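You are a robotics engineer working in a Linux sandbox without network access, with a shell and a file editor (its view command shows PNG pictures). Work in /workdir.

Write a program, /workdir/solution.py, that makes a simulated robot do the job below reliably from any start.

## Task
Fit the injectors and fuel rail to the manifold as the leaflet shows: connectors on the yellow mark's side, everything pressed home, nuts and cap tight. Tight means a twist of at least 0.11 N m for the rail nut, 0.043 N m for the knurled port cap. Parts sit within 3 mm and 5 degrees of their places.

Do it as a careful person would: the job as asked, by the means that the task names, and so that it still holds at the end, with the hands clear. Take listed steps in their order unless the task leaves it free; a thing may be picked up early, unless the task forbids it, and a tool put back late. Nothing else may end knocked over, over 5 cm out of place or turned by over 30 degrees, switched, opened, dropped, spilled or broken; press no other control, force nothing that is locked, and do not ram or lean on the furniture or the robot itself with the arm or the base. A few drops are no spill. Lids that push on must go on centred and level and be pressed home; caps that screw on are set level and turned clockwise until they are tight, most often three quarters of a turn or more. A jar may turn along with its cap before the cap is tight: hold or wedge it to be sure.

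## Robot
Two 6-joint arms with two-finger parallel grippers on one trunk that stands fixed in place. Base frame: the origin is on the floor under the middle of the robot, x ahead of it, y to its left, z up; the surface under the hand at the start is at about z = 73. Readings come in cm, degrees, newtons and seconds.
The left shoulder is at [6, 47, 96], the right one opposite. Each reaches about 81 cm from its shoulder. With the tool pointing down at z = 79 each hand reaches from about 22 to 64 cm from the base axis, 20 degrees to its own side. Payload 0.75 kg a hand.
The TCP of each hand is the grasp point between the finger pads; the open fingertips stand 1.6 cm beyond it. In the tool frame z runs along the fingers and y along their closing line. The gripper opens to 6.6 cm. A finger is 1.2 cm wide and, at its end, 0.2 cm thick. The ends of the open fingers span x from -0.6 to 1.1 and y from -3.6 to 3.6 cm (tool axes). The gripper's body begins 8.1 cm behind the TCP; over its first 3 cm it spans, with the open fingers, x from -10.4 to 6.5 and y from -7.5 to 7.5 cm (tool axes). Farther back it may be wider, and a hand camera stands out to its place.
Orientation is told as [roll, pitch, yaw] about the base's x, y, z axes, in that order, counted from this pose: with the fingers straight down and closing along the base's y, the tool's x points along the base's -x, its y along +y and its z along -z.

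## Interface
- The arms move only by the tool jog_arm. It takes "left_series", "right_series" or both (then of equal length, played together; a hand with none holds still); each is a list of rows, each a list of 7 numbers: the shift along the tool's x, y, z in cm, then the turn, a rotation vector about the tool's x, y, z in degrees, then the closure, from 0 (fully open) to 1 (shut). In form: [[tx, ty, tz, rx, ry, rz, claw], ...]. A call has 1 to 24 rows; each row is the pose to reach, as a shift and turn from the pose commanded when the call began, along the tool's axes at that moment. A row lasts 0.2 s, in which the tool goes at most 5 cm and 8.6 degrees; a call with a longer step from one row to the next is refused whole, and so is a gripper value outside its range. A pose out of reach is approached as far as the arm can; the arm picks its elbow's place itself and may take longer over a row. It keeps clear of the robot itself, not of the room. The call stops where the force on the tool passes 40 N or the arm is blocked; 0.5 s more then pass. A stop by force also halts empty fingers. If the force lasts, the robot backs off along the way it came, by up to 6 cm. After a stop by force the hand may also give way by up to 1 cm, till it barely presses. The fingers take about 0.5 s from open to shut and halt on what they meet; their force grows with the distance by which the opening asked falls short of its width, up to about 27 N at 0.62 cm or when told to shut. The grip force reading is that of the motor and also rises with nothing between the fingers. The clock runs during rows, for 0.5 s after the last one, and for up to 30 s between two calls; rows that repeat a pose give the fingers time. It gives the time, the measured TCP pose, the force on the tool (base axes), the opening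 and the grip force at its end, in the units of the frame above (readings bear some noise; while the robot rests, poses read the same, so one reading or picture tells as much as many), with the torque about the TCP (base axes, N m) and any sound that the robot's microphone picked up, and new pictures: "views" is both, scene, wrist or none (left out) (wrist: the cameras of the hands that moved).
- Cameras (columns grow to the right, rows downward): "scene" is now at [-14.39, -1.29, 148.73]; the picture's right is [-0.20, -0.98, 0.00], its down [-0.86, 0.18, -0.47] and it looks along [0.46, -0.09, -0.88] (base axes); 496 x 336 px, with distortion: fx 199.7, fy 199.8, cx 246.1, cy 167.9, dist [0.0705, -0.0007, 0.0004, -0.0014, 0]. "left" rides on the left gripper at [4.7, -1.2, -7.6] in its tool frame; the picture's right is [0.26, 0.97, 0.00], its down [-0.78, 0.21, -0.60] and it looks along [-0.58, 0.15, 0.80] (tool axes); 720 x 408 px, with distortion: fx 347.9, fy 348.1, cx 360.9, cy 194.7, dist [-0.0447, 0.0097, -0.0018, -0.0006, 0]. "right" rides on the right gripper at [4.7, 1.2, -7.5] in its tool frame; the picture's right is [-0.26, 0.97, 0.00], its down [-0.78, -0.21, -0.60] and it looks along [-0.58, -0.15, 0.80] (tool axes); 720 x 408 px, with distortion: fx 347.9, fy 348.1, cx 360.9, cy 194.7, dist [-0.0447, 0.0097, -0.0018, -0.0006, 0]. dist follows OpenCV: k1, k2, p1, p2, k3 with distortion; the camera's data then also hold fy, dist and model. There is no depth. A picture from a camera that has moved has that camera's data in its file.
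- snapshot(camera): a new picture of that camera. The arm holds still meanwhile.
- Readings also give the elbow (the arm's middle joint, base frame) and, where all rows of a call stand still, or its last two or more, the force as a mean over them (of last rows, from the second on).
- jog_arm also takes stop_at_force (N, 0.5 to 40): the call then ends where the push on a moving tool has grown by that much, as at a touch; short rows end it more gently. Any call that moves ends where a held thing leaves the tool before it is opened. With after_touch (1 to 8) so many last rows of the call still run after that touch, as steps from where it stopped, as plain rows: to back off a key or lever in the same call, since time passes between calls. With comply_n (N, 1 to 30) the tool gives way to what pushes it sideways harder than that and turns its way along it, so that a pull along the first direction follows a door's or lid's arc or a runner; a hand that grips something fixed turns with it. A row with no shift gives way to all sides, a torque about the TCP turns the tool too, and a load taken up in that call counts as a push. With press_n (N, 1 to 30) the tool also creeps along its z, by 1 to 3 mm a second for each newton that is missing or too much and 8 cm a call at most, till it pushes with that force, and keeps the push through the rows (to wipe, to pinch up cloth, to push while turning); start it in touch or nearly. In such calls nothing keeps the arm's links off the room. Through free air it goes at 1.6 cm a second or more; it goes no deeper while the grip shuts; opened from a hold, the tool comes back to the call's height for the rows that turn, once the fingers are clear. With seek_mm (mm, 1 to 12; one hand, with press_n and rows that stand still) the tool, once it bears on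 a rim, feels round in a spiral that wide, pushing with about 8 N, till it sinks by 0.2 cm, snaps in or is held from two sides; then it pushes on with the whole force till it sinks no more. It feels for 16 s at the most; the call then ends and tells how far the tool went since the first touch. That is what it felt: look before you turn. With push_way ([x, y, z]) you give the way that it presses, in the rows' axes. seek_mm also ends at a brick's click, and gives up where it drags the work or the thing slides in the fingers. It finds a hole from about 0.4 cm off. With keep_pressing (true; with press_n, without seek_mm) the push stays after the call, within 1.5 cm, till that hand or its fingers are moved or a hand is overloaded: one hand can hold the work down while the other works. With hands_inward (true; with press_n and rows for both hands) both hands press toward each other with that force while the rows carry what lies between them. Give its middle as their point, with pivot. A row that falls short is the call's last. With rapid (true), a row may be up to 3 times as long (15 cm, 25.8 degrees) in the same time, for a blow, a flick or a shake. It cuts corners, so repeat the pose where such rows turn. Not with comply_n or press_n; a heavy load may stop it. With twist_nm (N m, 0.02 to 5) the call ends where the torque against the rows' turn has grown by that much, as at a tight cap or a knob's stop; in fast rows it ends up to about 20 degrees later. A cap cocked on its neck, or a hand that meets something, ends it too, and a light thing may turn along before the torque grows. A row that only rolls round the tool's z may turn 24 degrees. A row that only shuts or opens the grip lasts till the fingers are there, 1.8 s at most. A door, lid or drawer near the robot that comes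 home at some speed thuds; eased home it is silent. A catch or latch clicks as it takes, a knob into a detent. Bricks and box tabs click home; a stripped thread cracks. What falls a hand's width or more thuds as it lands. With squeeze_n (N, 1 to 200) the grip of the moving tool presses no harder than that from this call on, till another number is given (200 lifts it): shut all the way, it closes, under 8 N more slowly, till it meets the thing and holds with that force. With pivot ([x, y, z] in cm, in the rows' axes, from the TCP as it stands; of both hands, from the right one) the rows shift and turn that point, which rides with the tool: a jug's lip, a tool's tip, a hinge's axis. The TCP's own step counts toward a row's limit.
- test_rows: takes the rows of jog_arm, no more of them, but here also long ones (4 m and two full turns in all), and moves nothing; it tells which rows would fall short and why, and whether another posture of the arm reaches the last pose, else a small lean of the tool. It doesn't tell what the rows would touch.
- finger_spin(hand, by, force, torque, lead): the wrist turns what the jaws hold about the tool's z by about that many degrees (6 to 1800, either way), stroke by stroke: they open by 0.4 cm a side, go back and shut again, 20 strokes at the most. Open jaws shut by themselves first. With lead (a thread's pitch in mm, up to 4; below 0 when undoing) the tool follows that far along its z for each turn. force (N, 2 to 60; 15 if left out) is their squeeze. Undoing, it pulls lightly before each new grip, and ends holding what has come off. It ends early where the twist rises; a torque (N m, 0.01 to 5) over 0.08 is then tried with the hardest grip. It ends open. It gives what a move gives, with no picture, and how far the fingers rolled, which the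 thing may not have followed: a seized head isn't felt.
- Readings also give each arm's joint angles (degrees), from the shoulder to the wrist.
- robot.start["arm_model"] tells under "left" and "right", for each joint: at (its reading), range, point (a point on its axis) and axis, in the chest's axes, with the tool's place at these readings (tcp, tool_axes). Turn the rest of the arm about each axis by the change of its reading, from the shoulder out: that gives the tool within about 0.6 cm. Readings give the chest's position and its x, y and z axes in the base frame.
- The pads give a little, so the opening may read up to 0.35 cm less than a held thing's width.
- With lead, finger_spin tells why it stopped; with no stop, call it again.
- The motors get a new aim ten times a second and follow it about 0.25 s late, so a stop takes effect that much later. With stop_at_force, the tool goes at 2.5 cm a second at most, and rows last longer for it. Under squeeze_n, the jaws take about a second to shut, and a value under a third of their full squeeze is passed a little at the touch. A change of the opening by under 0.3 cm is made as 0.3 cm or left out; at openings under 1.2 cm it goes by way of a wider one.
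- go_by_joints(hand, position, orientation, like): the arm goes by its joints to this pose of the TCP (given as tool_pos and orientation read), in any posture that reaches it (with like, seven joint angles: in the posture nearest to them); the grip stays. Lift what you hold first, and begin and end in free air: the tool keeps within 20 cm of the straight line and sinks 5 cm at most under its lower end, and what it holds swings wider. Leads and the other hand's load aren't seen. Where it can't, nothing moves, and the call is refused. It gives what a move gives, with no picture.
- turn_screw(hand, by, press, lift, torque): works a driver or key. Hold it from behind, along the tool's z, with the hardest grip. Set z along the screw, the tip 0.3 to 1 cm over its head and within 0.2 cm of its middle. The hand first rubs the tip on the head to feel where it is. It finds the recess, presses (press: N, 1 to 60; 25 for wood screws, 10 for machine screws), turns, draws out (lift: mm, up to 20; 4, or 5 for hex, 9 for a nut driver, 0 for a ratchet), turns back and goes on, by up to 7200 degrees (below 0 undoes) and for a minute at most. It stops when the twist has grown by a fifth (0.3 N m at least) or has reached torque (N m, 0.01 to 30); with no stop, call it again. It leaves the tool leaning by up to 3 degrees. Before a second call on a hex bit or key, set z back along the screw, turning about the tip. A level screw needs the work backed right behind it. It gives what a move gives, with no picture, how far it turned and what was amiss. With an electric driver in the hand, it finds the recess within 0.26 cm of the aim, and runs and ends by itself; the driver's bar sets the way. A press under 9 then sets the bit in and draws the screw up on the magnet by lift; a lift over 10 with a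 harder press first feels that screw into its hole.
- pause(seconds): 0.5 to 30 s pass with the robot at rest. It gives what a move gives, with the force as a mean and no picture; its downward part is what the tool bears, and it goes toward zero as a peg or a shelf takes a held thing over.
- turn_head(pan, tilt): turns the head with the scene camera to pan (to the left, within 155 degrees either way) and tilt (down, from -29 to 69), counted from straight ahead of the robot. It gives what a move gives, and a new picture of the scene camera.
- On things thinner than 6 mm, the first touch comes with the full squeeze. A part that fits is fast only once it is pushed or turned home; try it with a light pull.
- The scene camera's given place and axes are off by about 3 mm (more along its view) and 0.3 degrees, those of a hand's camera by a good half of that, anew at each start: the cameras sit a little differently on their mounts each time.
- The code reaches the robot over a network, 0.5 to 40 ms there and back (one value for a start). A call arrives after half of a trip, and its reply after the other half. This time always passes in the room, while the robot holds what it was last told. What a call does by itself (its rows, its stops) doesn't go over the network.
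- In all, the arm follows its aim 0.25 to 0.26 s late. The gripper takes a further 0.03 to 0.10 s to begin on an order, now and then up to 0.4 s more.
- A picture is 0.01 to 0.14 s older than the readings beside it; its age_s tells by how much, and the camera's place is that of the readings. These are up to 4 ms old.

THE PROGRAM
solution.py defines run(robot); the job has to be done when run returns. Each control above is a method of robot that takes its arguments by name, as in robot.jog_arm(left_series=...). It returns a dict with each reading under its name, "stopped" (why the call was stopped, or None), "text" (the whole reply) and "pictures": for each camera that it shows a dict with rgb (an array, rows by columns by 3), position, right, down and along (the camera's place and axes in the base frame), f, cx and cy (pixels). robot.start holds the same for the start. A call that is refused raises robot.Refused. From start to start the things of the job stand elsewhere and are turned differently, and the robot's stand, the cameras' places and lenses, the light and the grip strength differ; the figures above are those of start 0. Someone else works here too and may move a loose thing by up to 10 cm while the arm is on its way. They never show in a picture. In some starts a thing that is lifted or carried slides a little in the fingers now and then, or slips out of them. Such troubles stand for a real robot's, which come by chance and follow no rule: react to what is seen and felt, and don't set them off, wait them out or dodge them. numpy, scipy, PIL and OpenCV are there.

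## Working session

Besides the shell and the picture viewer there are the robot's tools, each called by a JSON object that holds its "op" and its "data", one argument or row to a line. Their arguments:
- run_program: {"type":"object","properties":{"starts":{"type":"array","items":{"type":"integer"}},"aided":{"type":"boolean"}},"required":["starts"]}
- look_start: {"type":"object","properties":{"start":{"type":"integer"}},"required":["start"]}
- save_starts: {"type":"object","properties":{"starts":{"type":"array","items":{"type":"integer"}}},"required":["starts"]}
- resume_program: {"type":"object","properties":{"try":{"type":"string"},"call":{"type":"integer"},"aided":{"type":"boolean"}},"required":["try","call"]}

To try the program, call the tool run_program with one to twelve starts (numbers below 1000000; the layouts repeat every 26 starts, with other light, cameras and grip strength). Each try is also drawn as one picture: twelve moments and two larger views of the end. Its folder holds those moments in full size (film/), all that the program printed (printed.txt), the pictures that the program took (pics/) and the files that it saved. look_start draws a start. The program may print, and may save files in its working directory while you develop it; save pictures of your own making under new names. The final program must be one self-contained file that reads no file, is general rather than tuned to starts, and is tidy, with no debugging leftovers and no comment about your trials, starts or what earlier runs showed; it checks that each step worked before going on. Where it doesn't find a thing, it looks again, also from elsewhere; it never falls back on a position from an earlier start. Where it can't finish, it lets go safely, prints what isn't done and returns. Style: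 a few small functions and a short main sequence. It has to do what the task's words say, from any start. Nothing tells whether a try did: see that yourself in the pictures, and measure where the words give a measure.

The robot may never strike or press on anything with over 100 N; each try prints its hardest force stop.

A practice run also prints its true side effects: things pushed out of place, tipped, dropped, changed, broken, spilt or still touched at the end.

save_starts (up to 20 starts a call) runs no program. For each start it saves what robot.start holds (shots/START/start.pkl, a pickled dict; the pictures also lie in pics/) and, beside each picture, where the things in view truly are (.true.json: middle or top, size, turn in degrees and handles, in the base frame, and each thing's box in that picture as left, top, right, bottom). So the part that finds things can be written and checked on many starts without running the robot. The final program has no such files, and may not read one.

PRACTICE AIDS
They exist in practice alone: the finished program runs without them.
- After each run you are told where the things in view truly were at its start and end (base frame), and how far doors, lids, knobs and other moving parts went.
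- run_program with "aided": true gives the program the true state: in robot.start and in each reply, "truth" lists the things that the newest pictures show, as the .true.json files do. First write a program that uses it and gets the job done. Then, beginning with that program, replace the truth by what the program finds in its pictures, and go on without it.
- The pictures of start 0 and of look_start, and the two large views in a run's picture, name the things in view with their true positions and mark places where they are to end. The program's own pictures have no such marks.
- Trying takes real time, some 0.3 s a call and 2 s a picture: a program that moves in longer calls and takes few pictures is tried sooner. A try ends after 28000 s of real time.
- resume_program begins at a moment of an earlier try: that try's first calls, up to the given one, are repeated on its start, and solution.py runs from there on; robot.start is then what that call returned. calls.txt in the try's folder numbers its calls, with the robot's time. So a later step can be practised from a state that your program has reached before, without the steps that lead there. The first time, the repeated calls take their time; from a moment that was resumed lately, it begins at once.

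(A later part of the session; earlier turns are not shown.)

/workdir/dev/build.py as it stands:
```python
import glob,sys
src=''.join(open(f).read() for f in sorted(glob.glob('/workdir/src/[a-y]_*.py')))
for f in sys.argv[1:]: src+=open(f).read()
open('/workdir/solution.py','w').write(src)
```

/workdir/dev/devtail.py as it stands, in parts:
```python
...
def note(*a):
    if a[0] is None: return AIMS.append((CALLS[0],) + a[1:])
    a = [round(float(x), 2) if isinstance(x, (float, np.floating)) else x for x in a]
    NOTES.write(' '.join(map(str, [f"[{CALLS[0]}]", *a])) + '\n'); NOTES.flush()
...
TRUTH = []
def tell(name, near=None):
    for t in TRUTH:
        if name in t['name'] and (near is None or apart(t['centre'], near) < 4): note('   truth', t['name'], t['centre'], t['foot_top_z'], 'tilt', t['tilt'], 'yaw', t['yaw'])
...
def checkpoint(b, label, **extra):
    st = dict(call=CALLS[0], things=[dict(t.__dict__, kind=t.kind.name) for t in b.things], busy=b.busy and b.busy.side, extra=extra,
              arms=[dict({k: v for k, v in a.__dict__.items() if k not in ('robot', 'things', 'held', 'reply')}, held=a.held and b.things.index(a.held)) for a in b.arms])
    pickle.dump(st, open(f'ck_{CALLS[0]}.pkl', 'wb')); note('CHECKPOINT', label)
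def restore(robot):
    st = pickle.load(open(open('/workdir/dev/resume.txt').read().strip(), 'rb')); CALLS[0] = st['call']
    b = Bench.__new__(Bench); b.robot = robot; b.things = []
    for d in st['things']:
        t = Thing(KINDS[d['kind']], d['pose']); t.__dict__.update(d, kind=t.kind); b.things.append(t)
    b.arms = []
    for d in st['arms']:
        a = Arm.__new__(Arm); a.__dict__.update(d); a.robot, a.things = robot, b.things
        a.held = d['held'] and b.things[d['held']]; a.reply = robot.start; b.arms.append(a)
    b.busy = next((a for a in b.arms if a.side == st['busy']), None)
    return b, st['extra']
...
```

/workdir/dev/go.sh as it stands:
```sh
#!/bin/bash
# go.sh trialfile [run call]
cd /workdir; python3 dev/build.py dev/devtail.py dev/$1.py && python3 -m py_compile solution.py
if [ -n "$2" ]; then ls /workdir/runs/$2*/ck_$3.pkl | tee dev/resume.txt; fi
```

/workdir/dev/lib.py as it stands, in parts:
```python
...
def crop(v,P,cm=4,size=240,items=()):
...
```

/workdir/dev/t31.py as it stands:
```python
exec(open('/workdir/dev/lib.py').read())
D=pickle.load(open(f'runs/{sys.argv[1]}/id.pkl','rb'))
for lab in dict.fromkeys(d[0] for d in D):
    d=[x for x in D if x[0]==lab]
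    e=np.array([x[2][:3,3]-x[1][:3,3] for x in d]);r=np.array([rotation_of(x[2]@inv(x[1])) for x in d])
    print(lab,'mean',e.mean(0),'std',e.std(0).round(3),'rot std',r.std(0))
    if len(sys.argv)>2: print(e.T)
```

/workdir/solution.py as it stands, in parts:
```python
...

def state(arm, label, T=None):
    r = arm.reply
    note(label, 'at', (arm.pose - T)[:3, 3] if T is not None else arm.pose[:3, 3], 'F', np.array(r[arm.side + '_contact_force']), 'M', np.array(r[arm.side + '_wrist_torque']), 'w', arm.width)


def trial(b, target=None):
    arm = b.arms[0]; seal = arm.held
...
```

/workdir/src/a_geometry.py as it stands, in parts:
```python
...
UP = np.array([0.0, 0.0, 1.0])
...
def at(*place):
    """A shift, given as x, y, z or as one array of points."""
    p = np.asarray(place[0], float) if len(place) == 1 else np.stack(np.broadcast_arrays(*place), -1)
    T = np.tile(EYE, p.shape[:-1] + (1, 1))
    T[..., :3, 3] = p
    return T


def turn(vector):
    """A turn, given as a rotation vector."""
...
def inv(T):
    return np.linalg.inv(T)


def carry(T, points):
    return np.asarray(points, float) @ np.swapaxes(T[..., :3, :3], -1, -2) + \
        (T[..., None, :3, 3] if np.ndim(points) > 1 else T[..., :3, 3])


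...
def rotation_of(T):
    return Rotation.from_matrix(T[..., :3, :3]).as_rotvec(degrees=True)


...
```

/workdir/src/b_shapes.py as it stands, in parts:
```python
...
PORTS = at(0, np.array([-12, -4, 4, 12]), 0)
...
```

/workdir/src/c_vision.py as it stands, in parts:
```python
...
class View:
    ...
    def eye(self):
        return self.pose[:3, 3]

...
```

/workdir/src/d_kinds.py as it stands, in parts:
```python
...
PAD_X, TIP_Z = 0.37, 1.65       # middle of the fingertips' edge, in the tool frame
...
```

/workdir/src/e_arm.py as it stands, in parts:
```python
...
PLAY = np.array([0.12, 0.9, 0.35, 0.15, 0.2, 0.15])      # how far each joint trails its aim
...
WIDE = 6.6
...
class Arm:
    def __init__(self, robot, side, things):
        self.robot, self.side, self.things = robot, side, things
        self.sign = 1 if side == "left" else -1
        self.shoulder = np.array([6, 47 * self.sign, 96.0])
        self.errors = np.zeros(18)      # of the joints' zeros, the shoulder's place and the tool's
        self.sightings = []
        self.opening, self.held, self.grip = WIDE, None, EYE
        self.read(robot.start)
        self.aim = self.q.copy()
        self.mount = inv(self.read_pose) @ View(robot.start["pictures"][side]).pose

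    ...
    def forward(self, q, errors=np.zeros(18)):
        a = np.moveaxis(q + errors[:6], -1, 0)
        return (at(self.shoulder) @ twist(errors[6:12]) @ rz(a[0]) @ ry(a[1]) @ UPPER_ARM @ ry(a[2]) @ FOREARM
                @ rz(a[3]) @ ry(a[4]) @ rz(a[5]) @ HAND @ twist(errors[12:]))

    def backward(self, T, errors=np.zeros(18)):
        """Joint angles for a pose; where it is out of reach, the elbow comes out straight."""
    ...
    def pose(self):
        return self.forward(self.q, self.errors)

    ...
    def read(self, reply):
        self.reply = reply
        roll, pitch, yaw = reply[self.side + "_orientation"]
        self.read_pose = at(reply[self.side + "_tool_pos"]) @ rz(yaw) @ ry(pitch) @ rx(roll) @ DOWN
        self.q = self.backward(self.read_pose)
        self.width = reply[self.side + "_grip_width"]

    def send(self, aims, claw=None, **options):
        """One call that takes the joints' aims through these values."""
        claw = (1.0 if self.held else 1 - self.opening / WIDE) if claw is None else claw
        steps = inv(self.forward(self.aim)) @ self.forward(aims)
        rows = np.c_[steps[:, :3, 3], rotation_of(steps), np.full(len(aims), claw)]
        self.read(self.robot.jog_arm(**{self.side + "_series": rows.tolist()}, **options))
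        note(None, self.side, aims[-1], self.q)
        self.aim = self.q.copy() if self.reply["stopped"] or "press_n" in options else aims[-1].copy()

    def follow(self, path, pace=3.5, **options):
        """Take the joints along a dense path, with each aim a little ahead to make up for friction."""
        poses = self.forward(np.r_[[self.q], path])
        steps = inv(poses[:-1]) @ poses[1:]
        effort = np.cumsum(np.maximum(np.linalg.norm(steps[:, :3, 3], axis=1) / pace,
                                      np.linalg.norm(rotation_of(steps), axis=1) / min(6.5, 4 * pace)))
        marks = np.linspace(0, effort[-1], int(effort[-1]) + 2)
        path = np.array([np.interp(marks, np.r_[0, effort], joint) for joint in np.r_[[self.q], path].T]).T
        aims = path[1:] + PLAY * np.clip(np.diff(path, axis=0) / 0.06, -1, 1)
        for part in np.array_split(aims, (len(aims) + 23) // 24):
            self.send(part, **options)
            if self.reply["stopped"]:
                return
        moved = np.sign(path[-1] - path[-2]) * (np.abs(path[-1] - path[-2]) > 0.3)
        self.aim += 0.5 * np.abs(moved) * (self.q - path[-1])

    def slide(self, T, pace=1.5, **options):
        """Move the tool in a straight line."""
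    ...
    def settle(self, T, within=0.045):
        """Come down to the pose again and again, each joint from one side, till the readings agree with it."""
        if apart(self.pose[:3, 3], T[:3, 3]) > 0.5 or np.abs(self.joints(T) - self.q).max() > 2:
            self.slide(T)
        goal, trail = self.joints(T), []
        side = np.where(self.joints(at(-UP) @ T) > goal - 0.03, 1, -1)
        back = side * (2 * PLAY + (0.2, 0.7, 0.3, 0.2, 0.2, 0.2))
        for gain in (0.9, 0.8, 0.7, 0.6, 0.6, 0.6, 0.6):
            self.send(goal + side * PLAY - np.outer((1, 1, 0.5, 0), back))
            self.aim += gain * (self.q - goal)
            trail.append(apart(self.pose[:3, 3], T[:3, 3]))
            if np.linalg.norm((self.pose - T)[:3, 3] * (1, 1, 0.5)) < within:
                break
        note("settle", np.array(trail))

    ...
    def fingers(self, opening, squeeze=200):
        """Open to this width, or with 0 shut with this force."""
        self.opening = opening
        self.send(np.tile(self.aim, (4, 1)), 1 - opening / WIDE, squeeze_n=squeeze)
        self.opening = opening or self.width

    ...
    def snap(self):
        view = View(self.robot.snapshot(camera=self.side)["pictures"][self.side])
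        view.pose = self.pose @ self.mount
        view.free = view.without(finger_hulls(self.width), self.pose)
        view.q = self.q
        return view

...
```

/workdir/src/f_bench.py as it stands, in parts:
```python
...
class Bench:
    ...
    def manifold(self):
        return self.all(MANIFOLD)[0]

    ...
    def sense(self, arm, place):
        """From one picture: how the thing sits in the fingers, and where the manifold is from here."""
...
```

```bash
cd /workdir; cat > dev/t34.py <<'EOF'
exec(open('/workdir/dev/lib.py').read())
d=sys.argv[1];o=pickle.load(open(f'runs/{d}/out.pkl','rb'));a,b=int(sys.argv[2]),int(sys.argv[3]);side=sys.argv[4] if len(sys.argv)>4 else 'left'
A=Arm.__new__(Arm);A.side=side;A.shoulder=np.array([6,47*(1 if side=='left' else -1),96.])
C=None
for c,name,kw,r,ex in o['log']:
    if name!='jog_arm' or side+'_series' not in kw: continue
    rows=np.array(kw[side+'_series']);A.read(r)
    if C is None or 'press_n' in kw or r['stopped']:
        C=A.forward(A.q+PLAY)
    else: C=C@at(rows[-1,:3])@turn(rows[-1,3:6])
    if a<=c<=b: print(c,len(rows),'aim',A.backward(C),'e',A.backward(C)-A.q,'pos',C[:3,3],'epos',(C-A.read_pose)[:3,3])
EOF
python3 dev/t34.py 014_start0 147 188; python3 - <<'EOF'
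import sys;sys.path.insert(0,'/workdir/v')
from PIL import Image
fs=['206','210','213','223','227','235']
ims=[Image.open(f'/workdir/runs/014_start0/pics/{f}_left.png').crop((220,110,580,408)) for f in fs]
W=Image.new('RGB',(360*3,298*2))
for k,i in enumerate(ims): W.paste(i,(k%3*360,k//3*298))
W.resize((1620,894),Image.BICUBIC).save('/workdir/v/o.png')
EOF
```

```text
147 4 aim [ -37.25   45.38   76.78  -27.03   47.17 -111.28] e [0.12 0.9  0.35 0.15 0.2  0.15] pos [46.13  8.12 78.58] epos [-0.35  0.43 -1.09]
148 4 aim [ -37.22   45.34   76.78  -26.93   47.2  -111.4 ] e [0.12 0.56 0.68 0.15 0.1  0.18] pos [46.16  8.15 78.61] epos [-0.39  0.47 -0.93]
149 4 aim [ -37.22   45.07   77.04  -26.92   47.13 -111.38] e [-0.01  0.9  -0.03  0.52  0.5  -0.2 ] pos [46.13  8.19 78.74] epos [-0.32  0.31 -0.94]
150 4 aim [ -37.31   45.26   76.59  -26.66   47.39 -111.64] e [-0.01  0.52  0.94  0.21 -0.17  0.19] pos [46.17  8.09 78.76] epos [-0.5   0.45 -1.02]
151 4 aim [ -37.33   45.08   77.06  -26.78   47.06 -111.48] e [ 0.12  0.93  0.51 -0.09  0.09  0.35] pos [46.08  8.15 78.71] epos [-0.41  0.43 -1.18]
152 4 aim [ -37.26   45.25   76.99  -27.     47.08 -111.32] e [0.14 0.82 0.28 0.36 0.45 0.11] pos [46.09  8.15 78.6 ] epos [-0.34  0.47 -1.  ]
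153 4 aim [ -37.22   45.25   76.82  -26.83   47.31 -111.4 ] e [ 0.    0.71  0.54  0.16 -0.   -0.03] pos [46.14  8.18 78.66] epos [-0.4   0.35 -0.99]
155 4 aim [ -37.33   45.2    76.82  -26.64   47.24 -111.45] e [0.   0.67 0.56 0.22 0.12 0.29] pos [46.12  8.13 78.69] epos [-0.43  0.38 -0.98]
156 4 aim [ -37.37   45.13   76.89  -26.62   47.24 -111.24] e [-0.07  0.9   0.24  0.39  0.25 -0.02] pos [46.08  8.12 78.73] epos [-0.41  0.31 -1.05]
157 4 aim [ -37.43   45.31   76.64  -26.48   47.34 -111.46] e [-0.1   1.02 -0.05  0.5   0.33 -0.22] pos [46.09  8.07 78.66] epos [-0.34  0.24 -1.03]
158 4 aim [ -37.47   45.43   76.39  -26.38   47.42 -111.64] e [0.12 0.91 0.24 0.33 0.34 0.21] pos [46.14  8.   78.67] epos [-0.32  0.45 -1.07]
159 4 aim [ -37.34   45.39   76.5   -26.45   47.45 -111.44] e [ 0.21  0.79  0.38 -0.04  0.23  0.38] pos [46.16  8.11 78.65] epos [-0.3   0.44 -0.98]
160 4 aim [ -37.24   45.31   76.63  -26.7    47.39 -111.25] e [0.02 0.68 0.37 0.24 0.28 0.25] pos [46.19  8.15 78.69] epos [-0.39  0.35 -0.9 ]
161 4 aim [ -37.31   45.2    76.68  -26.64   47.4  -111.25] e [0.04 0.8  0.54 0.2  0.15 0.34] pos [46.15  8.12 78.76] epos [-0.44  0.43 -1.1 ]
163 4 aim [ -37.61   45.46   76.08  -25.28   48.02 -112.34] e [0.   0.67 0.54 0.16 0.02 0.13] pos [46.09  8.11 78.67] epos [-0.4   0.36 -0.96]
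164 4 aim [ -37.65   45.36   76.15  -25.3    47.86 -112.51] e [-0.01  0.87  0.1   0.25  0.56 -0.05] pos [46.1   8.06 78.74] epos [-0.41  0.31 -0.95]
165 4 aim [ -37.66   45.51   75.81  -25.24   48.28 -112.67] e [ 0.07  0.67  0.64  0.09 -0.01  0.19] pos [46.09  8.02 78.75] epos [-0.39  0.42 -1.  ]
166 4 aim [ -37.61   45.4    76.12  -25.33   47.95 -112.54] e [-0.11  0.66  0.46  0.33  0.24 -0.16] pos [46.1   8.09 78.72] epos [-0.49  0.3  -0.92]
167 4 aim [ -37.71   45.36   76.09  -25.22   48.02 -112.71] e [-0.07  0.88  0.13  0.43  0.39 -0.19] pos [46.05  8.04 78.76] epos [-0.39  0.3  -0.98]
168 4 aim [ -37.72   45.48   75.89  -25.11   48.13 -112.79] e [ 0.1   0.86  0.19  0.34  0.38 -0.04] pos [46.08  8.01 78.73] epos [-0.31  0.41 -0.99]
169 4 aim [ -37.63   45.51   75.84  -25.12   48.17 -112.74] e [0.16 0.9  0.29 0.24 0.08 0.19] pos [46.15  8.07 78.72] epos [-0.23  0.44 -1.06]
170 1 aim [ -37.55   45.81   75.91  -25.3    47.74 -112.41] e [ 0.16  0.82  0.5   0.07 -0.47  0.45] pos [46.21  8.12 78.43] epos [-0.16  0.4  -1.04]
172 1 aim [ -37.57   46.     75.93  -25.39   47.2  -112.09] e [ 0.1   0.9   0.33  0.4  -0.28 -0.19] pos [46.31  8.06 78.27] epos [-0.17  0.41 -1.08]
174 1 aim [ -37.65   46.21   75.95  -25.23   46.93 -112.48] e [ 0.13  1.09  0.32  0.28 -0.21  0.43] pos [46.3   8.06 78.05] epos [-0.23  0.45 -1.25]
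176 4 aim [ -37.65   46.21   75.95  -25.23   46.93 -112.48] e [ 0.13  1.09  0.32  0.28 -0.21  0.43] pos [46.3   8.06 78.05] epos [-0.23  0.45 -1.25]
178 1 aim [ -37.58   42.62   75.04  -24.38   49.14 -113.27] e [ 0.12 -1.16 -0.08  0.3   0.28  0.06] pos [46.94  7.63 81.86] epos [ 0.3  -0.02  1.14]
180 4 aim [ -37.58   42.62   75.04  -24.38   49.14 -113.27] e [ 0.04 -1.    0.17  0.19 -0.16  0.1 ] pos [46.94  7.63 81.86] epos [ 0.23 -0.04  0.88]
181 1 aim [ -37.99   45.43   75.32  -25.03   48.1  -112.81] e [-0.16  0.92  0.28 -0.03 -0.06  0.03] pos [46.19  7.63 79.07] epos [-0.43  0.14 -1.04]
182 4 aim [ -37.75   45.52   75.32  -25.13   48.16 -112.82] e [0.33 0.56 0.54 0.16 0.29 0.37] pos [46.31  7.8  78.99] epos [-0.23  0.6  -0.87]
183 4 aim [ -37.54   45.29   75.54  -25.06   48.52 -112.82] e [ 0.26  0.98 -0.16  0.22  0.59 -0.04] pos [46.29  8.04 79.08] epos [-0.14  0.42 -0.92]
184 4 aim [ -37.57   45.6    75.    -25.01   48.79 -113.14] e [0.11 1.   0.01 0.42 0.46 0.1 ] pos [46.37  7.93 79.04] epos [-0.26  0.41 -1.05]
185 4 aim [ -37.68   45.67   75.03  -24.86   48.75 -113.09] e [ 0.04  0.96  0.12  0.37  0.29 -0.15] pos [46.29  7.9  78.94] epos [-0.3   0.36 -1.06]
186 4 aim [ -37.76   45.66   75.1   -24.85   48.63 -113.24] e [ 0.16  0.81  0.29  0.22  0.03 -0.03] pos [46.25  7.86 78.92] epos [-0.19  0.41 -0.96]
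187 4 aim [ -37.71   45.56   75.23  -24.93   48.43 -113.22] e [ 0.    0.76  0.21  0.41  0.37 -0.25] pos [46.3   7.88 78.96] epos [-0.34  0.35 -0.91]
188 4 aim [ -37.79   45.5    75.23  -24.85   48.56 -113.35] e [-0.    1.16 -0.47  0.54  0.75 -0.31] pos [46.22  7.85 79.01] epos [-0.24  0.25 -0.97]
```

View /workdir/v/o.png

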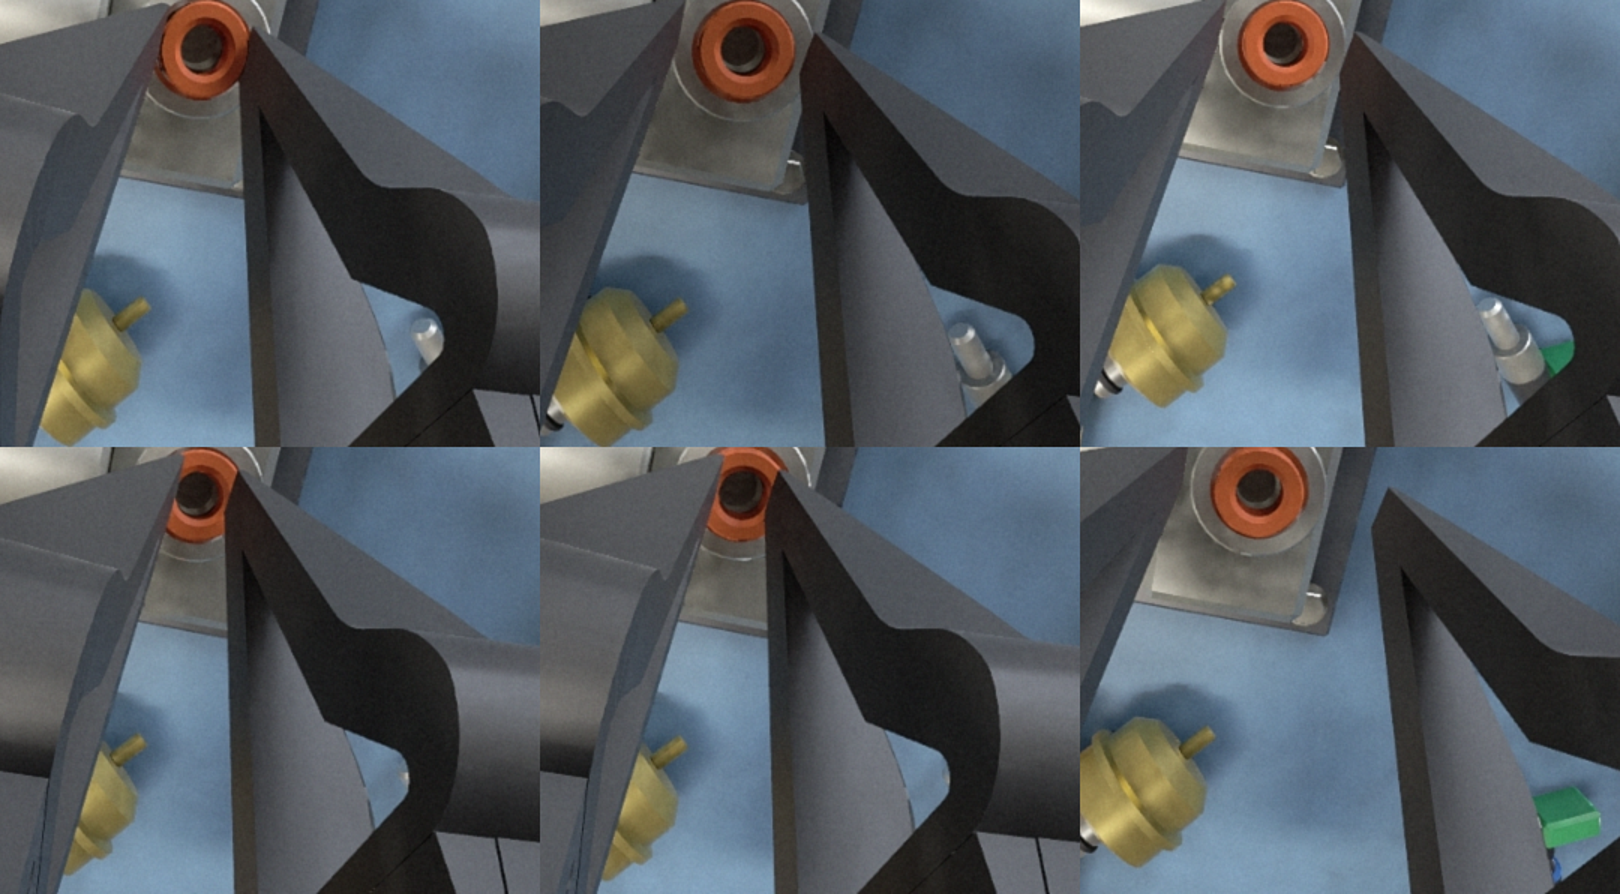

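```bash
cd /workdir; python3 - <<'EOF'
s=open('src/e_arm.py').read()
a=s.index("    def send(");b=s.index("    def follow(")
s=s[:a]+'''    def send(self, aims, claw=None, **options):
        """One call that takes the commanded pose through these aims."""
        claw = (1.0 if self.held else 1 - self.opening / WIDE) if claw is None else claw
        steps = inv(self.aim) @ aims
        rows = np.c_[steps[:, :3, 3], rotation_of(steps), np.full(len(aims), claw)]
        self.read(self.robot.jog_arm(**{self.side + "_series": rows.tolist()}, **options))
        note(None, self.side, aims[-1], self.q)
        self.aim = self.read_pose if self.reply["stopped"] or "press_n" in options else aims[-1]

    def nudge(self, *shifts, **options):
        """Shift the commanded pose, row by row, without turning it."""
        self.send(at(np.array(shifts)) @ self.aim, **options)

'''+s[b:]
s=s.replace("self.aim = self.q.copy()\n        self.mount","self.aim = self.read_pose\n        self.mount")
s=s.replace("        for part in np.array_split(aims, (len(aims) + 23) // 24):","        for part in np.array_split(self.forward(aims), (len(aims) + 23) // 24):")
s=s.replace("        self.aim += 0.5 * np.abs(moved) * (self.q - path[-1])","        self.aim = self.forward(aims[-1] + 0.5 * np.abs(moved) * (self.q - path[-1]))")
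a=s.index("        back = side * (2");b=s.index('        note("settle"')
s=s[:a]+'''        back = side * (2 * PLAY + (0.3, 0.7, 0.4, 0.3, 0.3, 0.2))
        approach = self.forward(goal + side * PLAY - np.outer((1, 1, 0.4, 0), back))
        for gain in (1, 0.8, 0.7, 0.6, 0.6, 0.6, 0.6):
            self.send(approach)
            miss = (self.pose - T)[:3, 3]
            self.aim = at(gain * miss) @ self.aim
            trail.append(np.linalg.norm(miss * (1, 1, 0.5)))
            if trail[-1] < within:
                break
'''+s[b:]
s=s.replace("self.send(np.tile(self.aim, (4, 1)), 1 - opening / WIDE, squeeze_n=squeeze)","self.send(np.array([self.aim] * 4), 1 - opening / WIDE, squeeze_n=squeeze)")
open('src/e_arm.py','w').write(s)
s=open('dev/devtail.py').read()
s=s.replace("a.reply = robot.start; b.arms.append(a)","a.reply = robot.start; b.arms.append(a)\n        if a.aim.shape == (6,): a.aim = a.forward(a.aim)")
s+='''

def state(arm, label, T=None):
    r = arm.reply
    note(label, 'at', (arm.pose - T)[:3, 3] if T is not None else arm.pose[:3, 3], 'F', np.array(r[arm.side + '_contact_force']), 'M', np.array(r[arm.side + '_wrist_torque']), 'w', arm.width)
'''
open('dev/devtail.py','w').write(s)
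EOF
cat > dev/x2.py <<'EOF'


def trial(b, target=None):
    arm = b.arms[0]; seal = arm.held
    goal = b.manifold.pose @ PORTS[3] @ at(0, 0, 3.7)
    for up in (1.5, 1.2, 0.95, 0.95):
        arm.settle(at(0, 0, up) @ target @ arm.grip)
        shift = b.sense(arm, goal[:3, 3]); tell('seal', goal[:3, 3])
        target = at(carry(shift, goal[:3, 3]) - target[:3, 3]) @ target
    arm.settle(at(0, 0, up) @ target @ arm.grip)
    T = target @ arm.grip
    for up in (0.25, 0.25, 0.25, 0.25):
        arm.nudge(-up * UP); state(arm, up, T); arm.snap(); tell('seal', goal[:3, 3])
    arm.held = None
    arm.fingers(2.6); state(arm, 'open', T); arm.snap(); tell('seal', goal[:3, 3])
    arm.slide(at(0, 0, 2) @ T); arm.snap(); tell('seal', goal[:3, 3])
    arm.fingers(1.1)
    corner = at(-np.array([0.87 if T[2, 0] < 0 else -0.12, 0, TIP_Z]))
    P = at(target[:3, 3] + 1.05 * UP - T[:3, 3]) @ T @ corner
    arm.settle(at(0, 0, 0.8) @ P); arm.snap()
    checkpoint(b, 'press', target=target, P=P)
    for n in range(9):
        arm.nudge(-0.15 * UP, -0.3 * UP); state(arm, f'down {0.3 * n + 0.3:.1f}', P); arm.snap(); tell('seal', goal[:3, 3])
    arm.slide(at(0, 0, 3) @ P); arm.fingers(4); arm.snap(); tell('seal', goal[:3, 3])
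    note([t for t in TRUTH if 'seal' in t['name']])
EOF
dev/go.sh x2 010 146
```

```text
/workdir/runs/010_start0/ck_146.pkl
```

{"op": "resume_program", "data": {
  "try": "010_start0",
  "call": 146,
  "aided": true
}}

```text
start 0: the program ran to its end; ended at 394 s after 83 calls; force stops 1, the hardest at 40 N; side effects: none; picture: runs/015_start0/film.png
truly, at the start (base frame, cm): orange injector seal middle [60.0, 28.0, 73.5], turned 131.0 degrees; orange injector seal middle [43.3, 33.1, 73.5], turned -151.0 degrees; orange injector seal middle [33.9, 38.0, 73.5], turned 87.0 degrees; orange injector seal middle [36.5, 25.8, 73.5], turned 62.0 degrees; rail spacer middle [39.1, 0.3, 74.2], turned 111.0 degrees; rail spacer middle [54.2, -47.1, 74.2], turned -170.0 degrees; red fuel rail middle [31.6, -6.9, 75.3], turned -91.0 degrees; tested injector middle [55.3, 13.2, 74.1], turned 17.0 degrees; tested injector middle [33.8, 16.5, 73.9], turned 26.0 degrees; tested injector middle [67.5, 31.4, 73.9], turned 122.0 degrees; tested injector middle [62.7, 41.2, 73.9], turned -62.0 degrees; rail nut middle [60.4, -26.1, 73.5], turned -149.0 degrees; rail nut middle [49.3, -28.5, 73.5], turned 35.0 degrees; pressure regulator middle [48.0, 16.7, 75.0], turned 168.0 degrees; knurled port cap middle [39.8, -15.3, 73.8], turned 169.0 degrees; drilled board middle [53.0, 27.5, 74.2], turned -90.0 degrees
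truly, at the end (base frame, cm): orange injector seal middle [46.5, 7.0, 77.4], turned -57.0 degrees; rail spacer middle [39.1, 0.3, 74.2], turned 111.0 degrees; rail spacer middle [54.2, -47.1, 74.2], turned -170.0 degrees; red fuel rail middle [31.6, -6.9, 75.3], turned -91.0 degrees; tested injector middle [55.3, 13.2, 74.1], turned 17.0 degrees; tested injector middle [33.8, 16.5, 73.9], turned 26.0 degrees; tested injector middle [67.5, 31.4, 73.9], turned 122.0 degrees; tested injector middle [62.7, 41.2, 73.9], turned -62.0 degrees; pressure regulator middle [48.0, 16.7, 75.0], turned 168.0 degrees; drilled board middle [53.0, 27.5, 74.2], turned -90.0 degrees; leaflet middle [75.9, -5.9, 86.3], turned -100.0 degrees
```

```bash
cd /workdir; grep -v "in hand" runs/015_start0/notes.txt
```

```text
[154] settle [0.1  0.13 0.2  0.07 0.09 0.14 0.05]
[155] manifold 0.68 [ 0.01  0.06 -0.06] [ 0.25 -0.11 -0.3 ]
[155]    truth orange injector seal [46.6, 7.0, 78.7] [78.1, 79.3] tilt 4 yaw -54.0
[162] settle [0.09 0.09 0.15 0.15 0.1  0.09 0.1 ]
[163] manifold 0.67 [-0.01  0.04 -0.07] [ 0.33 -0.05 -0.22]
[163]    truth orange injector seal [46.6, 7.1, 78.3] [77.7, 78.9] tilt 4 yaw -54.0
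[170] settle [0.18 0.23 0.16 0.1  0.15 0.13 0.24]
[171] manifold 0.69 [-0.    0.04 -0.03] [ 0.34 -0.17 -0.18]
[171]    truth orange injector seal [46.7, 7.2, 78.2] [77.6, 78.8] tilt 4 yaw -54.0
[178] settle [0.19 0.18 0.11 0.07 0.11 0.05 0.19]
[179] manifold 0.65 [-0.01  0.04 -0.05] [ 0.3  -0.19 -0.29]
[179]    truth orange injector seal [46.4, 6.9, 77.9] [77.3, 78.6] tilt 4 yaw -54.0
[186] settle [0.16 0.11 0.2  0.12 0.14 0.1  0.15]
[187] 0.25 at [-0.09 -0.07  0.73] F [-1.3  0.6  5.5] M [ 0.17  0.22 -0.22] w 1.67
[188]    truth orange injector seal [46.4, 6.9, 77.9] [77.3, 78.5] tilt 2 yaw -54.0
[189] 0.25 at [-0.02  0.01  0.53] F [-5.2  3.5  7.7] M [ 0.19  0.22 -0.18] w 1.67
[190]    truth orange injector seal [46.5, 7.0, 77.7] [77.1, 78.4] tilt 5 yaw -56.0
[191] 0.25 at [ 0.   -0.02  0.33] F [-6.3  5.2  8. ] M [ 0.14  0.21 -0.2 ] w 1.67
[192]    truth orange injector seal [46.5, 7.0, 77.6] [76.9, 78.3] tilt 6 yaw -56.0
[193] 0.25 at [ 0.01 -0.02  0.29] F [-9.5  8.8 11.3] M [ 0.18  0.1  -0.16] w 1.67
[194]    truth orange injector seal [46.5, 7.0, 77.6] [76.9, 78.3] tilt 6 yaw -56.0
[195] open at [ 0.01 -0.02  0.3 ] F [ 3.2 -2.4  0.2] M [ 0.12 -0.02 -0.05] w 2.57
[196]    truth orange injector seal [46.5, 7.0, 77.6] [76.9, 78.3] tilt 6 yaw -56.0
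[198]    truth orange injector seal [46.5, 7.0, 77.6] [76.9, 78.3] tilt 6 yaw -56.0
[207] settle [0.24 0.15 0.12 0.06 0.15 0.14 0.17]
[208] CHECKPOINT press
[209] down 0.3 at [-0.09  0.17  0.48] F [-5.9  4.8  5.5] M [ 0.14  0.26 -0.15] w 1.05
[210]    truth orange injector seal [46.5, 7.0, 77.6] [76.9, 78.3] tilt 6 yaw -56.0
[211] down 0.6 at [-0.08  0.17  0.46] F [-8.6  7.8  8.1] M [ 0.21  0.24 -0.18] w 1.05
[212]    truth orange injector seal [46.5, 7.0, 77.6] [76.9, 78.3] tilt 6 yaw -56.0
[213] down 0.9 at [-0.05  0.21  0.32] F [-8.7  8.4 12.5] M [ 0.25  0.28 -0.21] w 1.07
[214]    truth orange injector seal [46.5, 7.0, 77.5] [76.7, 78.3] tilt 11 yaw -56.0
[215] down 1.2 at [-0.05  0.21  0.25] F [-11.   11.5  16.1] M [ 0.26  0.34 -0.24] w 1.07
[216]    truth orange injector seal [46.5, 7.0, 77.5] [76.7, 78.2] tilt 11 yaw -56.0
[217] down 1.5 at [-0.02  0.19  0.2 ] F [-18.4  16.4  20.3] M [ 0.21  0.22 -0.21] w 1.09
[218]    truth orange injector seal [46.5, 7.0, 77.4] [76.7, 78.2] tilt 10 yaw -56.0
[219] down 1.8 at [-0.02  0.16  0.17] F [-15.7  15.5  23.8] M [ 0.27  0.41 -0.28] w 1.09
[220]    truth orange injector seal [46.5, 7.0, 77.4] [76.7, 78.2] tilt 9 yaw -57.0
[221] down 2.1 at [0.11 0.14 0.15] F [-16.   16.   25.5] M [ 0.31  0.44 -0.25] w 1.22
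[222]    truth orange injector seal [46.5, 7.0, 77.4] [76.7, 78.1] tilt 7 yaw -57.0
[223]    ! jog_arm stopped in row 2 (left hand): the force on the tool passed its limit at 40 N (the readings are from after the stop); the commanded pose is now the measured one stops so far: 1, the hardest at 40 N | stopped in row 2 (left hand): the force on the tool passed its limit at 40 N (the readings are from after the stop); the commanded pose is now the measured one
[223] down 2.4 at [0.11 0.11 0.2 ] F [ 3.2 -1.5  2.1] M [ 0.04 -0.12  0.  ] w 1.17
[224]    truth orange injector seal [46.5, 7.0, 77.4] [76.7, 78.0] tilt 5 yaw -57.0
[225]    ! jog_arm None stops so far: 1, the hardest at 40 N
[225] down 2.7 at [0.1  0.07 0.24] F [-1.5  2.6  5. ] M [ 0.18  0.22 -0.17] w 1.16
[226]    truth orange injector seal [46.5, 7.0, 77.4] [76.7, 78.0] tilt 4 yaw -57.0
[227]    ! jog_arm None stops so far: 1, the hardest at 40 N
[228]    ! jog_arm None stops so far: 1, the hardest at 40 N
[229]    truth orange injector seal [46.5, 7.0, 77.4] [76.8, 78.0] tilt 3 yaw -57.0
[229] [{'name': 'orange injector seal', 'centre': [46.5, 7.0, 77.4], 'size': [1.9, 1.9, 1.1], 'yaw': -57.0, 'tilt': 3, 'foot_top_z': [76.8, 78.0]}]
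[229] cpu 1.16
```

```bash
cd /workdir; python3 dev/t34.py 015_start0 148 186 | cut -c1-170
```

```text
148 4 aim [ -37.14   46.63   77.32  -26.73   47.55 -111.55] e [0.25 2.64 0.87 0.09 0.18 0.2 ] pos [45.53  8.74 77.06] epos [-0.94  1.02 -3.02]
149 4 aim [ -37.1    46.49   77.22  -26.64   47.78 -111.66] e [ 0.09  2.81  0.45  0.41  0.56 -0.16] pos [45.58  8.75 77.23] epos [-0.97  0.89 -3.01]
150 4 aim [ -37.22   46.54   77.1   -26.59   47.8  -111.82] e [ 0.18  2.5   1.37  0.11 -0.18  0.34] pos [45.54  8.65 77.24] epos [-1.06  1.08 -3.14]
151 4 aim [ -37.16   46.43   77.53  -26.73   47.55 -111.57] e [ 0.27  2.86  0.88 -0.13  0.22  0.54] pos [45.48  8.76 77.15] epos [-1.    1.02 -3.22]
152 4 aim [ -37.15   46.53   77.48  -26.75   47.5  -111.52] e [ 0.23  2.54  1.14  0.21 -0.04  0.34] pos [45.49  8.76 77.08] epos [-0.97  1.08 -3.07]
153 4 aim [ -37.1    46.47   77.46  -26.73   47.59 -111.52] e [ 0.11  2.78  0.61  0.3   0.54 -0.02] pos [45.52  8.79 77.14] epos [-1.04  0.93 -3.06]
154 4 aim [ -37.19   46.48   77.38  -26.68   47.62 -111.66] e [ 0.07  2.63  1.08  0.32 -0.04  0.04] pos [45.49  8.72 77.17] epos [-1.06  0.99 -3.14]
156 4 aim [ -37.24   46.87   77.34  -26.55   47.35 -111.68] e [-0.02  2.71  0.93  0.44 -0.11 -0.14] pos [45.47  8.74 76.82] epos [-1.05  0.91 -3.13]
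157 4 aim [ -37.31   47.     77.13  -26.51   47.39 -111.8 ] e [-0.06  2.95  0.47  0.61  0.2  -0.37] pos [45.48  8.65 76.79] epos [-1.    0.83 -3.16]
158 4 aim [ -37.34   47.14   76.9   -26.47   47.47 -111.89] e [ 0.15  2.77  0.88  0.23 -0.03  0.06] pos [45.52  8.59 76.77] epos [-0.96  0.99 -3.16]
159 4 aim [ -37.23   47.08   77.01  -26.5    47.46 -111.74] e [0.28 2.7  0.93 0.15 0.16 0.32] pos [45.56  8.69 76.77] epos [-0.95  1.09 -3.12]
160 4 aim [ -37.15   46.98   77.16  -26.53   47.45 -111.63] e [0.17 2.59 0.95 0.19 0.25 0.07] pos [45.57  8.78 76.8 ] epos [-1.04  1.02 -3.02]
161 4 aim [ -37.19   46.85   77.26  -26.52   47.46 -111.68] e [ 0.23  2.58  1.31 -0.05 -0.17  0.41] pos [45.52  8.76 76.86] epos [-1.05  1.08 -3.17]
162 4 aim [ -37.17   46.85   77.41  -26.58   47.33 -111.58] e [ 0.11  2.46  1.38  0.03 -0.22  0.31] pos [45.5  8.8 76.8] epos [-1.11  1.01 -3.09]
164 4 aim [ -37.24   47.02   77.64  -26.87   46.91 -111.31] e [-0.03  2.84  0.64  0.41  0.21 -0.19] pos [45.41  8.77 76.57] epos [-1.06  0.87 -3.11]
165 4 aim [ -37.38   47.26   77.19  -26.76   47.05 -111.58] e [ 0.04  2.46  1.37  0.39 -0.1   0.09] pos [45.43  8.59 76.55] epos [-1.18  1.07 -3.13]
166 4 aim [ -37.29   46.98   77.77  -26.9    46.81 -111.31] e [-0.04  2.61  0.81  0.43  0.26 -0.24] pos [45.34  8.75 76.55] epos [-1.12  0.89 -2.98]
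167 4 aim [ -37.36   47.02   77.48  -26.78   47.01 -111.54] e [0.06 2.73 0.71 0.41 0.27 0.06] pos [45.38  8.65 76.64] epos [-1.02  0.94 -3.05]
168 4 aim [ -37.32   47.11   77.33  -26.76   47.08 -111.53] e [0.18 2.76 0.7  0.4  0.25 0.09] pos [45.43  8.66 76.62] epos [-0.95  1.02 -3.08]
169 4 aim [ -37.22   47.18   77.24  -26.77   47.13 -111.45] e [0.25 2.77 0.87 0.32 0.12 0.27] pos [45.51  8.71 76.6 ] epos [-0.94  1.1  -3.16]
170 4 aim [ -37.14   47.21   77.31  -26.82   47.08 -111.31] e [-0.01  2.99  0.73  0.26  0.09  0.01] pos [45.53  8.77 76.55] epos [-1.11  0.88 -3.29]
172 4 aim [ -37.26   47.27   77.34  -26.9    46.95 -111.33] e [0.21 2.55 0.89 0.03 0.04 0.27] pos [45.46  8.68 76.48] epos [-0.93  0.97 -2.93]
173 4 aim [ -37.16   47.09   77.02  -26.71   47.43 -111.54] e [ 0.14  2.83  0.86  0.37  0.08 -0.04] pos [45.58  8.69 76.77] epos [-1.01  1.02 -3.23]
174 4 aim [ -37.16   47.2    77.33  -26.88   47.06 -111.28] e [ 0.36  2.73  0.99 -0.11  0.13  0.51] pos [45.51  8.75 76.54] epos [-0.96  1.12 -3.15]
175 4 aim [ -37.08   47.15   77.4   -26.9    47.07 -111.19] e [0.33 2.58 1.16 0.07 0.04 0.36] pos [45.54  8.82 76.56] epos [-0.98  1.16 -3.1 ]
176 4 aim [ -37.05   47.07   77.5   -26.91   47.06 -111.14] e [0.23 2.68 1.15 0.01 0.01 0.34] pos [45.53  8.86 76.59] epos [-1.07  1.08 -3.18]
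177 4 aim [ -37.11   47.07   77.59  -26.94   46.96 -111.15] e [0.23 2.59 1.12 0.05 0.12 0.27] pos [45.48  8.83 76.55] epos [-1.06  1.08 -3.09]
178 4 aim [ -37.14   47.01   77.62  -26.93   46.98 -111.2 ] e [0.35 2.38 1.17 0.43 0.24 0.15] pos [45.46  8.82 76.59] epos [-0.96  1.24 -2.95]
180 4 aim [ -36.73   46.7    78.4   -28.48   46.33 -109.57] e [0.26 2.78 0.71 0.34 0.23 0.04] pos [45.51  8.91 76.67] epos [-0.91  1.05 -3.08]
181 4 aim [ -36.79   47.03   77.91  -28.4    46.45 -109.74] e [ 0.33  2.52  0.95  0.07 -0.09  0.56] pos [45.59  8.79 76.59] epos [-0.84  1.06 -2.93]
182 4 aim [ -36.75   46.97   77.74  -28.3    46.67 -109.85] e [0.14 2.68 0.94 0.3  0.06 0.01] pos [45.66  8.79 76.71] epos [-1.02  1.01 -3.12]
183 4 aim [ -36.86   46.95   78.02  -28.41   46.4  -109.79] e [ 0.3   2.67  1.13  0.08 -0.11  0.46] pos [45.53  8.76 76.61] epos [-0.96  1.13 -3.17]
184 4 aim [ -36.8    46.96   78.13  -28.47   46.32 -109.64] e [0.11 2.65 0.81 0.39 0.19 0.04] pos [45.54  8.82 76.55] epos [-1.01  0.97 -3.02]
185 4 aim [ -36.88   46.92   78.05  -28.41   46.38 -109.8 ] e [ 0.06  2.89  0.56  0.53  0.21 -0.1 ] pos [45.52  8.75 76.62] epos [-0.97  0.92 -3.13]
186 4 aim [ -36.93   47.04   77.91  -28.39   46.38 -109.86] e [0.23 2.79 0.62 0.55 0.22 0.02] pos [45.52  8.69 76.57] epos [-0.87  1.05 -3.08]
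```

```bash
cd /workdir; cat > dev/x2.py <<'EOF'


def trial(b, target=None):
    arm = b.arms[0]
    arm.slide(at(0, 0, 4) @ arm.pose)
    base = arm.aim; data = []
    def raw(label, poses):
        arm.send(np.array(poses))
        data.append((label, poses[-1], arm.read_pose.copy(), arm.q.copy(), arm.reply['left_joint angles']))
    back = np.array([-1.8, -0.6, 3])
    for ax in range(3):
        for k in range(25):
            T = at(np.eye(3)[ax] * 0.025 * k) @ base
            raw('xyz'[ax], [at(s * back) @ T for s in (1, 1, 0.6, 0.3, 0)])
    q = arm.backward(base); side = np.array([1, 1, 1, -1, -1, 1])
    for label, extra in (('j1 same', 1), ('j2 same', 2), ('j1', 1), ('j2', 2)):
        bk = side * (2 * PLAY + extra * np.array((0.3, 0.7, 0.4, 0.3, 0.3, 0.2)) + (extra - 1) * 0.4)
        app = arm.forward(q - np.outer((1, 1, 0.4, 0), bk))
        for k in range(10 if 'same' in label else 20):
            raw(label, at(np.eye(3)[0] * 0.025 * k * ('same' not in label)) @ app)
    pickle.dump(data, open('id.pkl', 'wb'))
EOF
dev/go.sh x2 010 146
```

```text
/workdir/runs/010_start0/ck_146.pkl
```

{"op": "resume_program", "data": {
  "try": "010_start0",
  "call": 146
}}

```text
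start 0: the program ran to its end; ended at 513 s after 136 calls; force stops 0; side effects: w seal is still touched; picture: runs/016_start0/film.png
truly, at the start (base frame, cm): orange injector seal middle [60.0, 28.0, 73.5], turned 131.0 degrees; orange injector seal middle [43.3, 33.1, 73.5], turned -151.0 degrees; orange injector seal middle [33.9, 38.0, 73.5], turned 87.0 degrees; orange injector seal middle [36.5, 25.8, 73.5], turned 62.0 degrees; rail spacer middle [39.1, 0.3, 74.2], turned 111.0 degrees; rail spacer middle [54.2, -47.1, 74.2], turned -170.0 degrees; red fuel rail middle [31.6, -6.9, 75.3], turned -91.0 degrees; tested injector middle [55.3, 13.2, 74.1], turned 17.0 degrees; tested injector middle [33.8, 16.5, 73.9], turned 26.0 degrees; tested injector middle [67.5, 31.4, 73.9], turned 122.0 degrees; tested injector middle [62.7, 41.2, 73.9], turned -62.0 degrees; rail nut middle [60.4, -26.1, 73.5], turned -149.0 degrees; rail nut middle [49.3, -28.5, 73.5], turned 35.0 degrees; pressure regulator middle [48.0, 16.7, 75.0], turned 168.0 degrees; knurled port cap middle [39.8, -15.3, 73.8], turned 169.0 degrees; drilled board middle [53.0, 27.5, 74.2], turned -90.0 degrees
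truly, at the end (base frame, cm): orange injector seal middle [46.9, 6.5, 83.9], turned -54.0 degrees; rail spacer middle [39.1, 0.3, 74.2], turned 111.0 degrees; rail spacer middle [54.2, -47.1, 74.2], turned -170.0 degrees; red fuel rail middle [31.6, -6.9, 75.3], turned -91.0 degrees; tested injector middle [55.3, 13.2, 74.1], turned 17.0 degrees; tested injector middle [33.8, 16.5, 73.9], turned 26.0 degrees; tested injector middle [67.5, 31.4, 73.9], turned 122.0 degrees; tested injector middle [62.7, 41.2, 73.9], turned -62.0 degrees; pressure regulator middle [48.0, 16.7, 75.0], turned 168.0 degrees; drilled board middle [53.0, 27.5, 74.2], turned -90.0 degrees; leaflet middle [75.9, -5.9, 86.3], turned -100.0 degrees
```

```bash
cd /workdir; cat runs/016_start0/notes.txt; python3 dev/t31.py 016_start0 v
```

```text
[282] cpu 0.58
x mean [-0.19  0.07  0.6 ] std [0.06 0.05 0.07] rot std [0.04 0.05 0.03]
[[-0.15 -0.22 -0.1  -0.14 -0.26 -0.11 -0.11 -0.21 -0.23 -0.24 -0.2  -0.27 -0.21 -0.14 -0.18 -0.08 -0.1  -0.23 -0.26 -0.27 -0.22 -0.13 -0.25 -0.3  -0.26]
 [-0.    0.07  0.01  0.04 -0.02  0.11  0.08  0.05  0.16  0.02  0.05  0.05  0.04  0.13  0.11 -0.    0.15  0.12  0.06  0.03  0.12  0.13  0.07  0.18  0.1 ]
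 [ 0.48  0.51  0.56  0.72  0.54  0.52  0.61  0.6   0.6   0.66  0.64  0.53  0.71  0.59  0.59  0.59  0.5   0.52  0.6   0.56  0.63  0.62  0.62  0.62  0.72]]
y mean [-0.33  0.03  0.54] std [0.05 0.07 0.06] rot std [0.   0.03 0.04]
[[-0.24 -0.3  -0.31 -0.38 -0.35 -0.35 -0.32 -0.23 -0.33 -0.4  -0.36 -0.24 -0.27 -0.33 -0.31 -0.43 -0.33 -0.32 -0.35 -0.39 -0.39 -0.34 -0.28 -0.36 -0.24]
 [ 0.04  0.12 -0.02  0.05 -0.02  0.12  0.1   0.11  0.18 -0.03 -0.02 -0.01  0.07 -0.08  0.05  0.   -0.01 -0.03  0.04  0.01 -0.15 -0.06 -0.01  0.07  0.08]
 [ 0.66  0.54  0.45  0.53  0.6   0.58  0.55  0.56  0.48  0.51  0.54  0.52  0.52  0.46  0.48  0.48  0.43  0.52  0.59  0.54  0.57  0.57  0.61  0.62  0.57]]
z mean [-0.3  -0.02  0.56] std [0.06 0.07 0.05] rot std [0.02 0.04 0.04]
[[-0.37 -0.36 -0.31 -0.33 -0.37 -0.29 -0.29 -0.23 -0.38 -0.28 -0.34 -0.25 -0.22 -0.33 -0.28 -0.27 -0.21 -0.31 -0.31 -0.16 -0.25 -0.2  -0.36 -0.3  -0.44]
 [-0.02 -0.03  0.09  0.03 -0.   -0.11 -0.02 -0.17 -0.12  0.04 -0.04  0.02  0.06  0.07  0.08  0.05 -0.03 -0.02  0.03 -0.02 -0.07 -0.06 -0.11 -0.11 -0.  ]
 [ 0.62  0.63  0.64  0.57  0.6   0.54  0.53  0.58  0.68  0.56  0.56  0.5   0.52  0.58  0.51  0.53  0.44  0.54  0.56  0.52  0.5   0.58  0.6   0.6   0.49]]
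j1 same mean [ 0.02 -0.28  0.97] std [0.09 0.05 0.06] rot std [0.05 0.07 0.05]
[[-0.    0.18  0.05  0.17  0.05  0.05 -0.03 -0.11 -0.06 -0.05]
 [-0.21 -0.29 -0.27 -0.31 -0.39 -0.3  -0.23 -0.26 -0.28 -0.23]
 [ 0.95  0.99  0.98  0.91  0.84  0.98  1.08  0.99  0.96  0.99]]
j2 same mean [ 0.04 -0.25  0.92] std [0.08 0.11 0.05] rot std [0.06 0.08 0.09]
[[ 0.13  0.09 -0.08 -0.04 -0.    0.03  0.11 -0.08  0.08  0.13]
 [-0.17 -0.28 -0.26 -0.18 -0.2  -0.15 -0.23 -0.55 -0.22 -0.24]
 [ 1.    0.92  0.96  0.94  0.88  0.87  0.87  0.89  0.85  0.97]]
j1 mean [-0.02 -0.3   0.98] std [0.06 0.06 0.1 ] rot std [0.08 0.09 0.08]
[[-0.   -0.07 -0.02  0.11 -0.07 -0.06 -0.07 -0.05 -0.05  0.02 -0.06  0.09  0.1  -0.05 -0.01 -0.08 -0.03 -0.05 -0.09 -0.1 ]
 [-0.4  -0.33 -0.27 -0.29 -0.32 -0.36 -0.34 -0.36 -0.32 -0.27 -0.31 -0.23 -0.31 -0.25 -0.32 -0.21 -0.4  -0.27 -0.15 -0.21]
 [ 1.01  0.94  0.84  1.01  0.89  0.87  1.17  1.06  1.07  1.23  1.01  0.98  0.9   0.93  0.93  0.95  1.01  0.97  0.82  0.9 ]]
j2 mean [-0.1  -0.26  0.99] std [0.11 0.09 0.1 ] rot std [0.09 0.09 0.11]
[[ 0.02 -0.01  0.01 -0.05 -0.1  -0.11 -0.04 -0.2  -0.12 -0.12  0.04 -0.05 -0.2  -0.13  0.04  0.03 -0.26 -0.09 -0.38 -0.23]
 [-0.13 -0.04 -0.27 -0.37 -0.33 -0.24 -0.24 -0.24 -0.18 -0.34 -0.3  -0.16 -0.15 -0.35 -0.29 -0.37 -0.28 -0.23 -0.31 -0.41]
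 [ 1.04  1.03  0.92  0.94  1.13  0.99  1.01  1.09  1.    1.06  1.03  1.08  1.03  0.92  1.12  0.98  0.92  0.9   0.64  0.97]]
```

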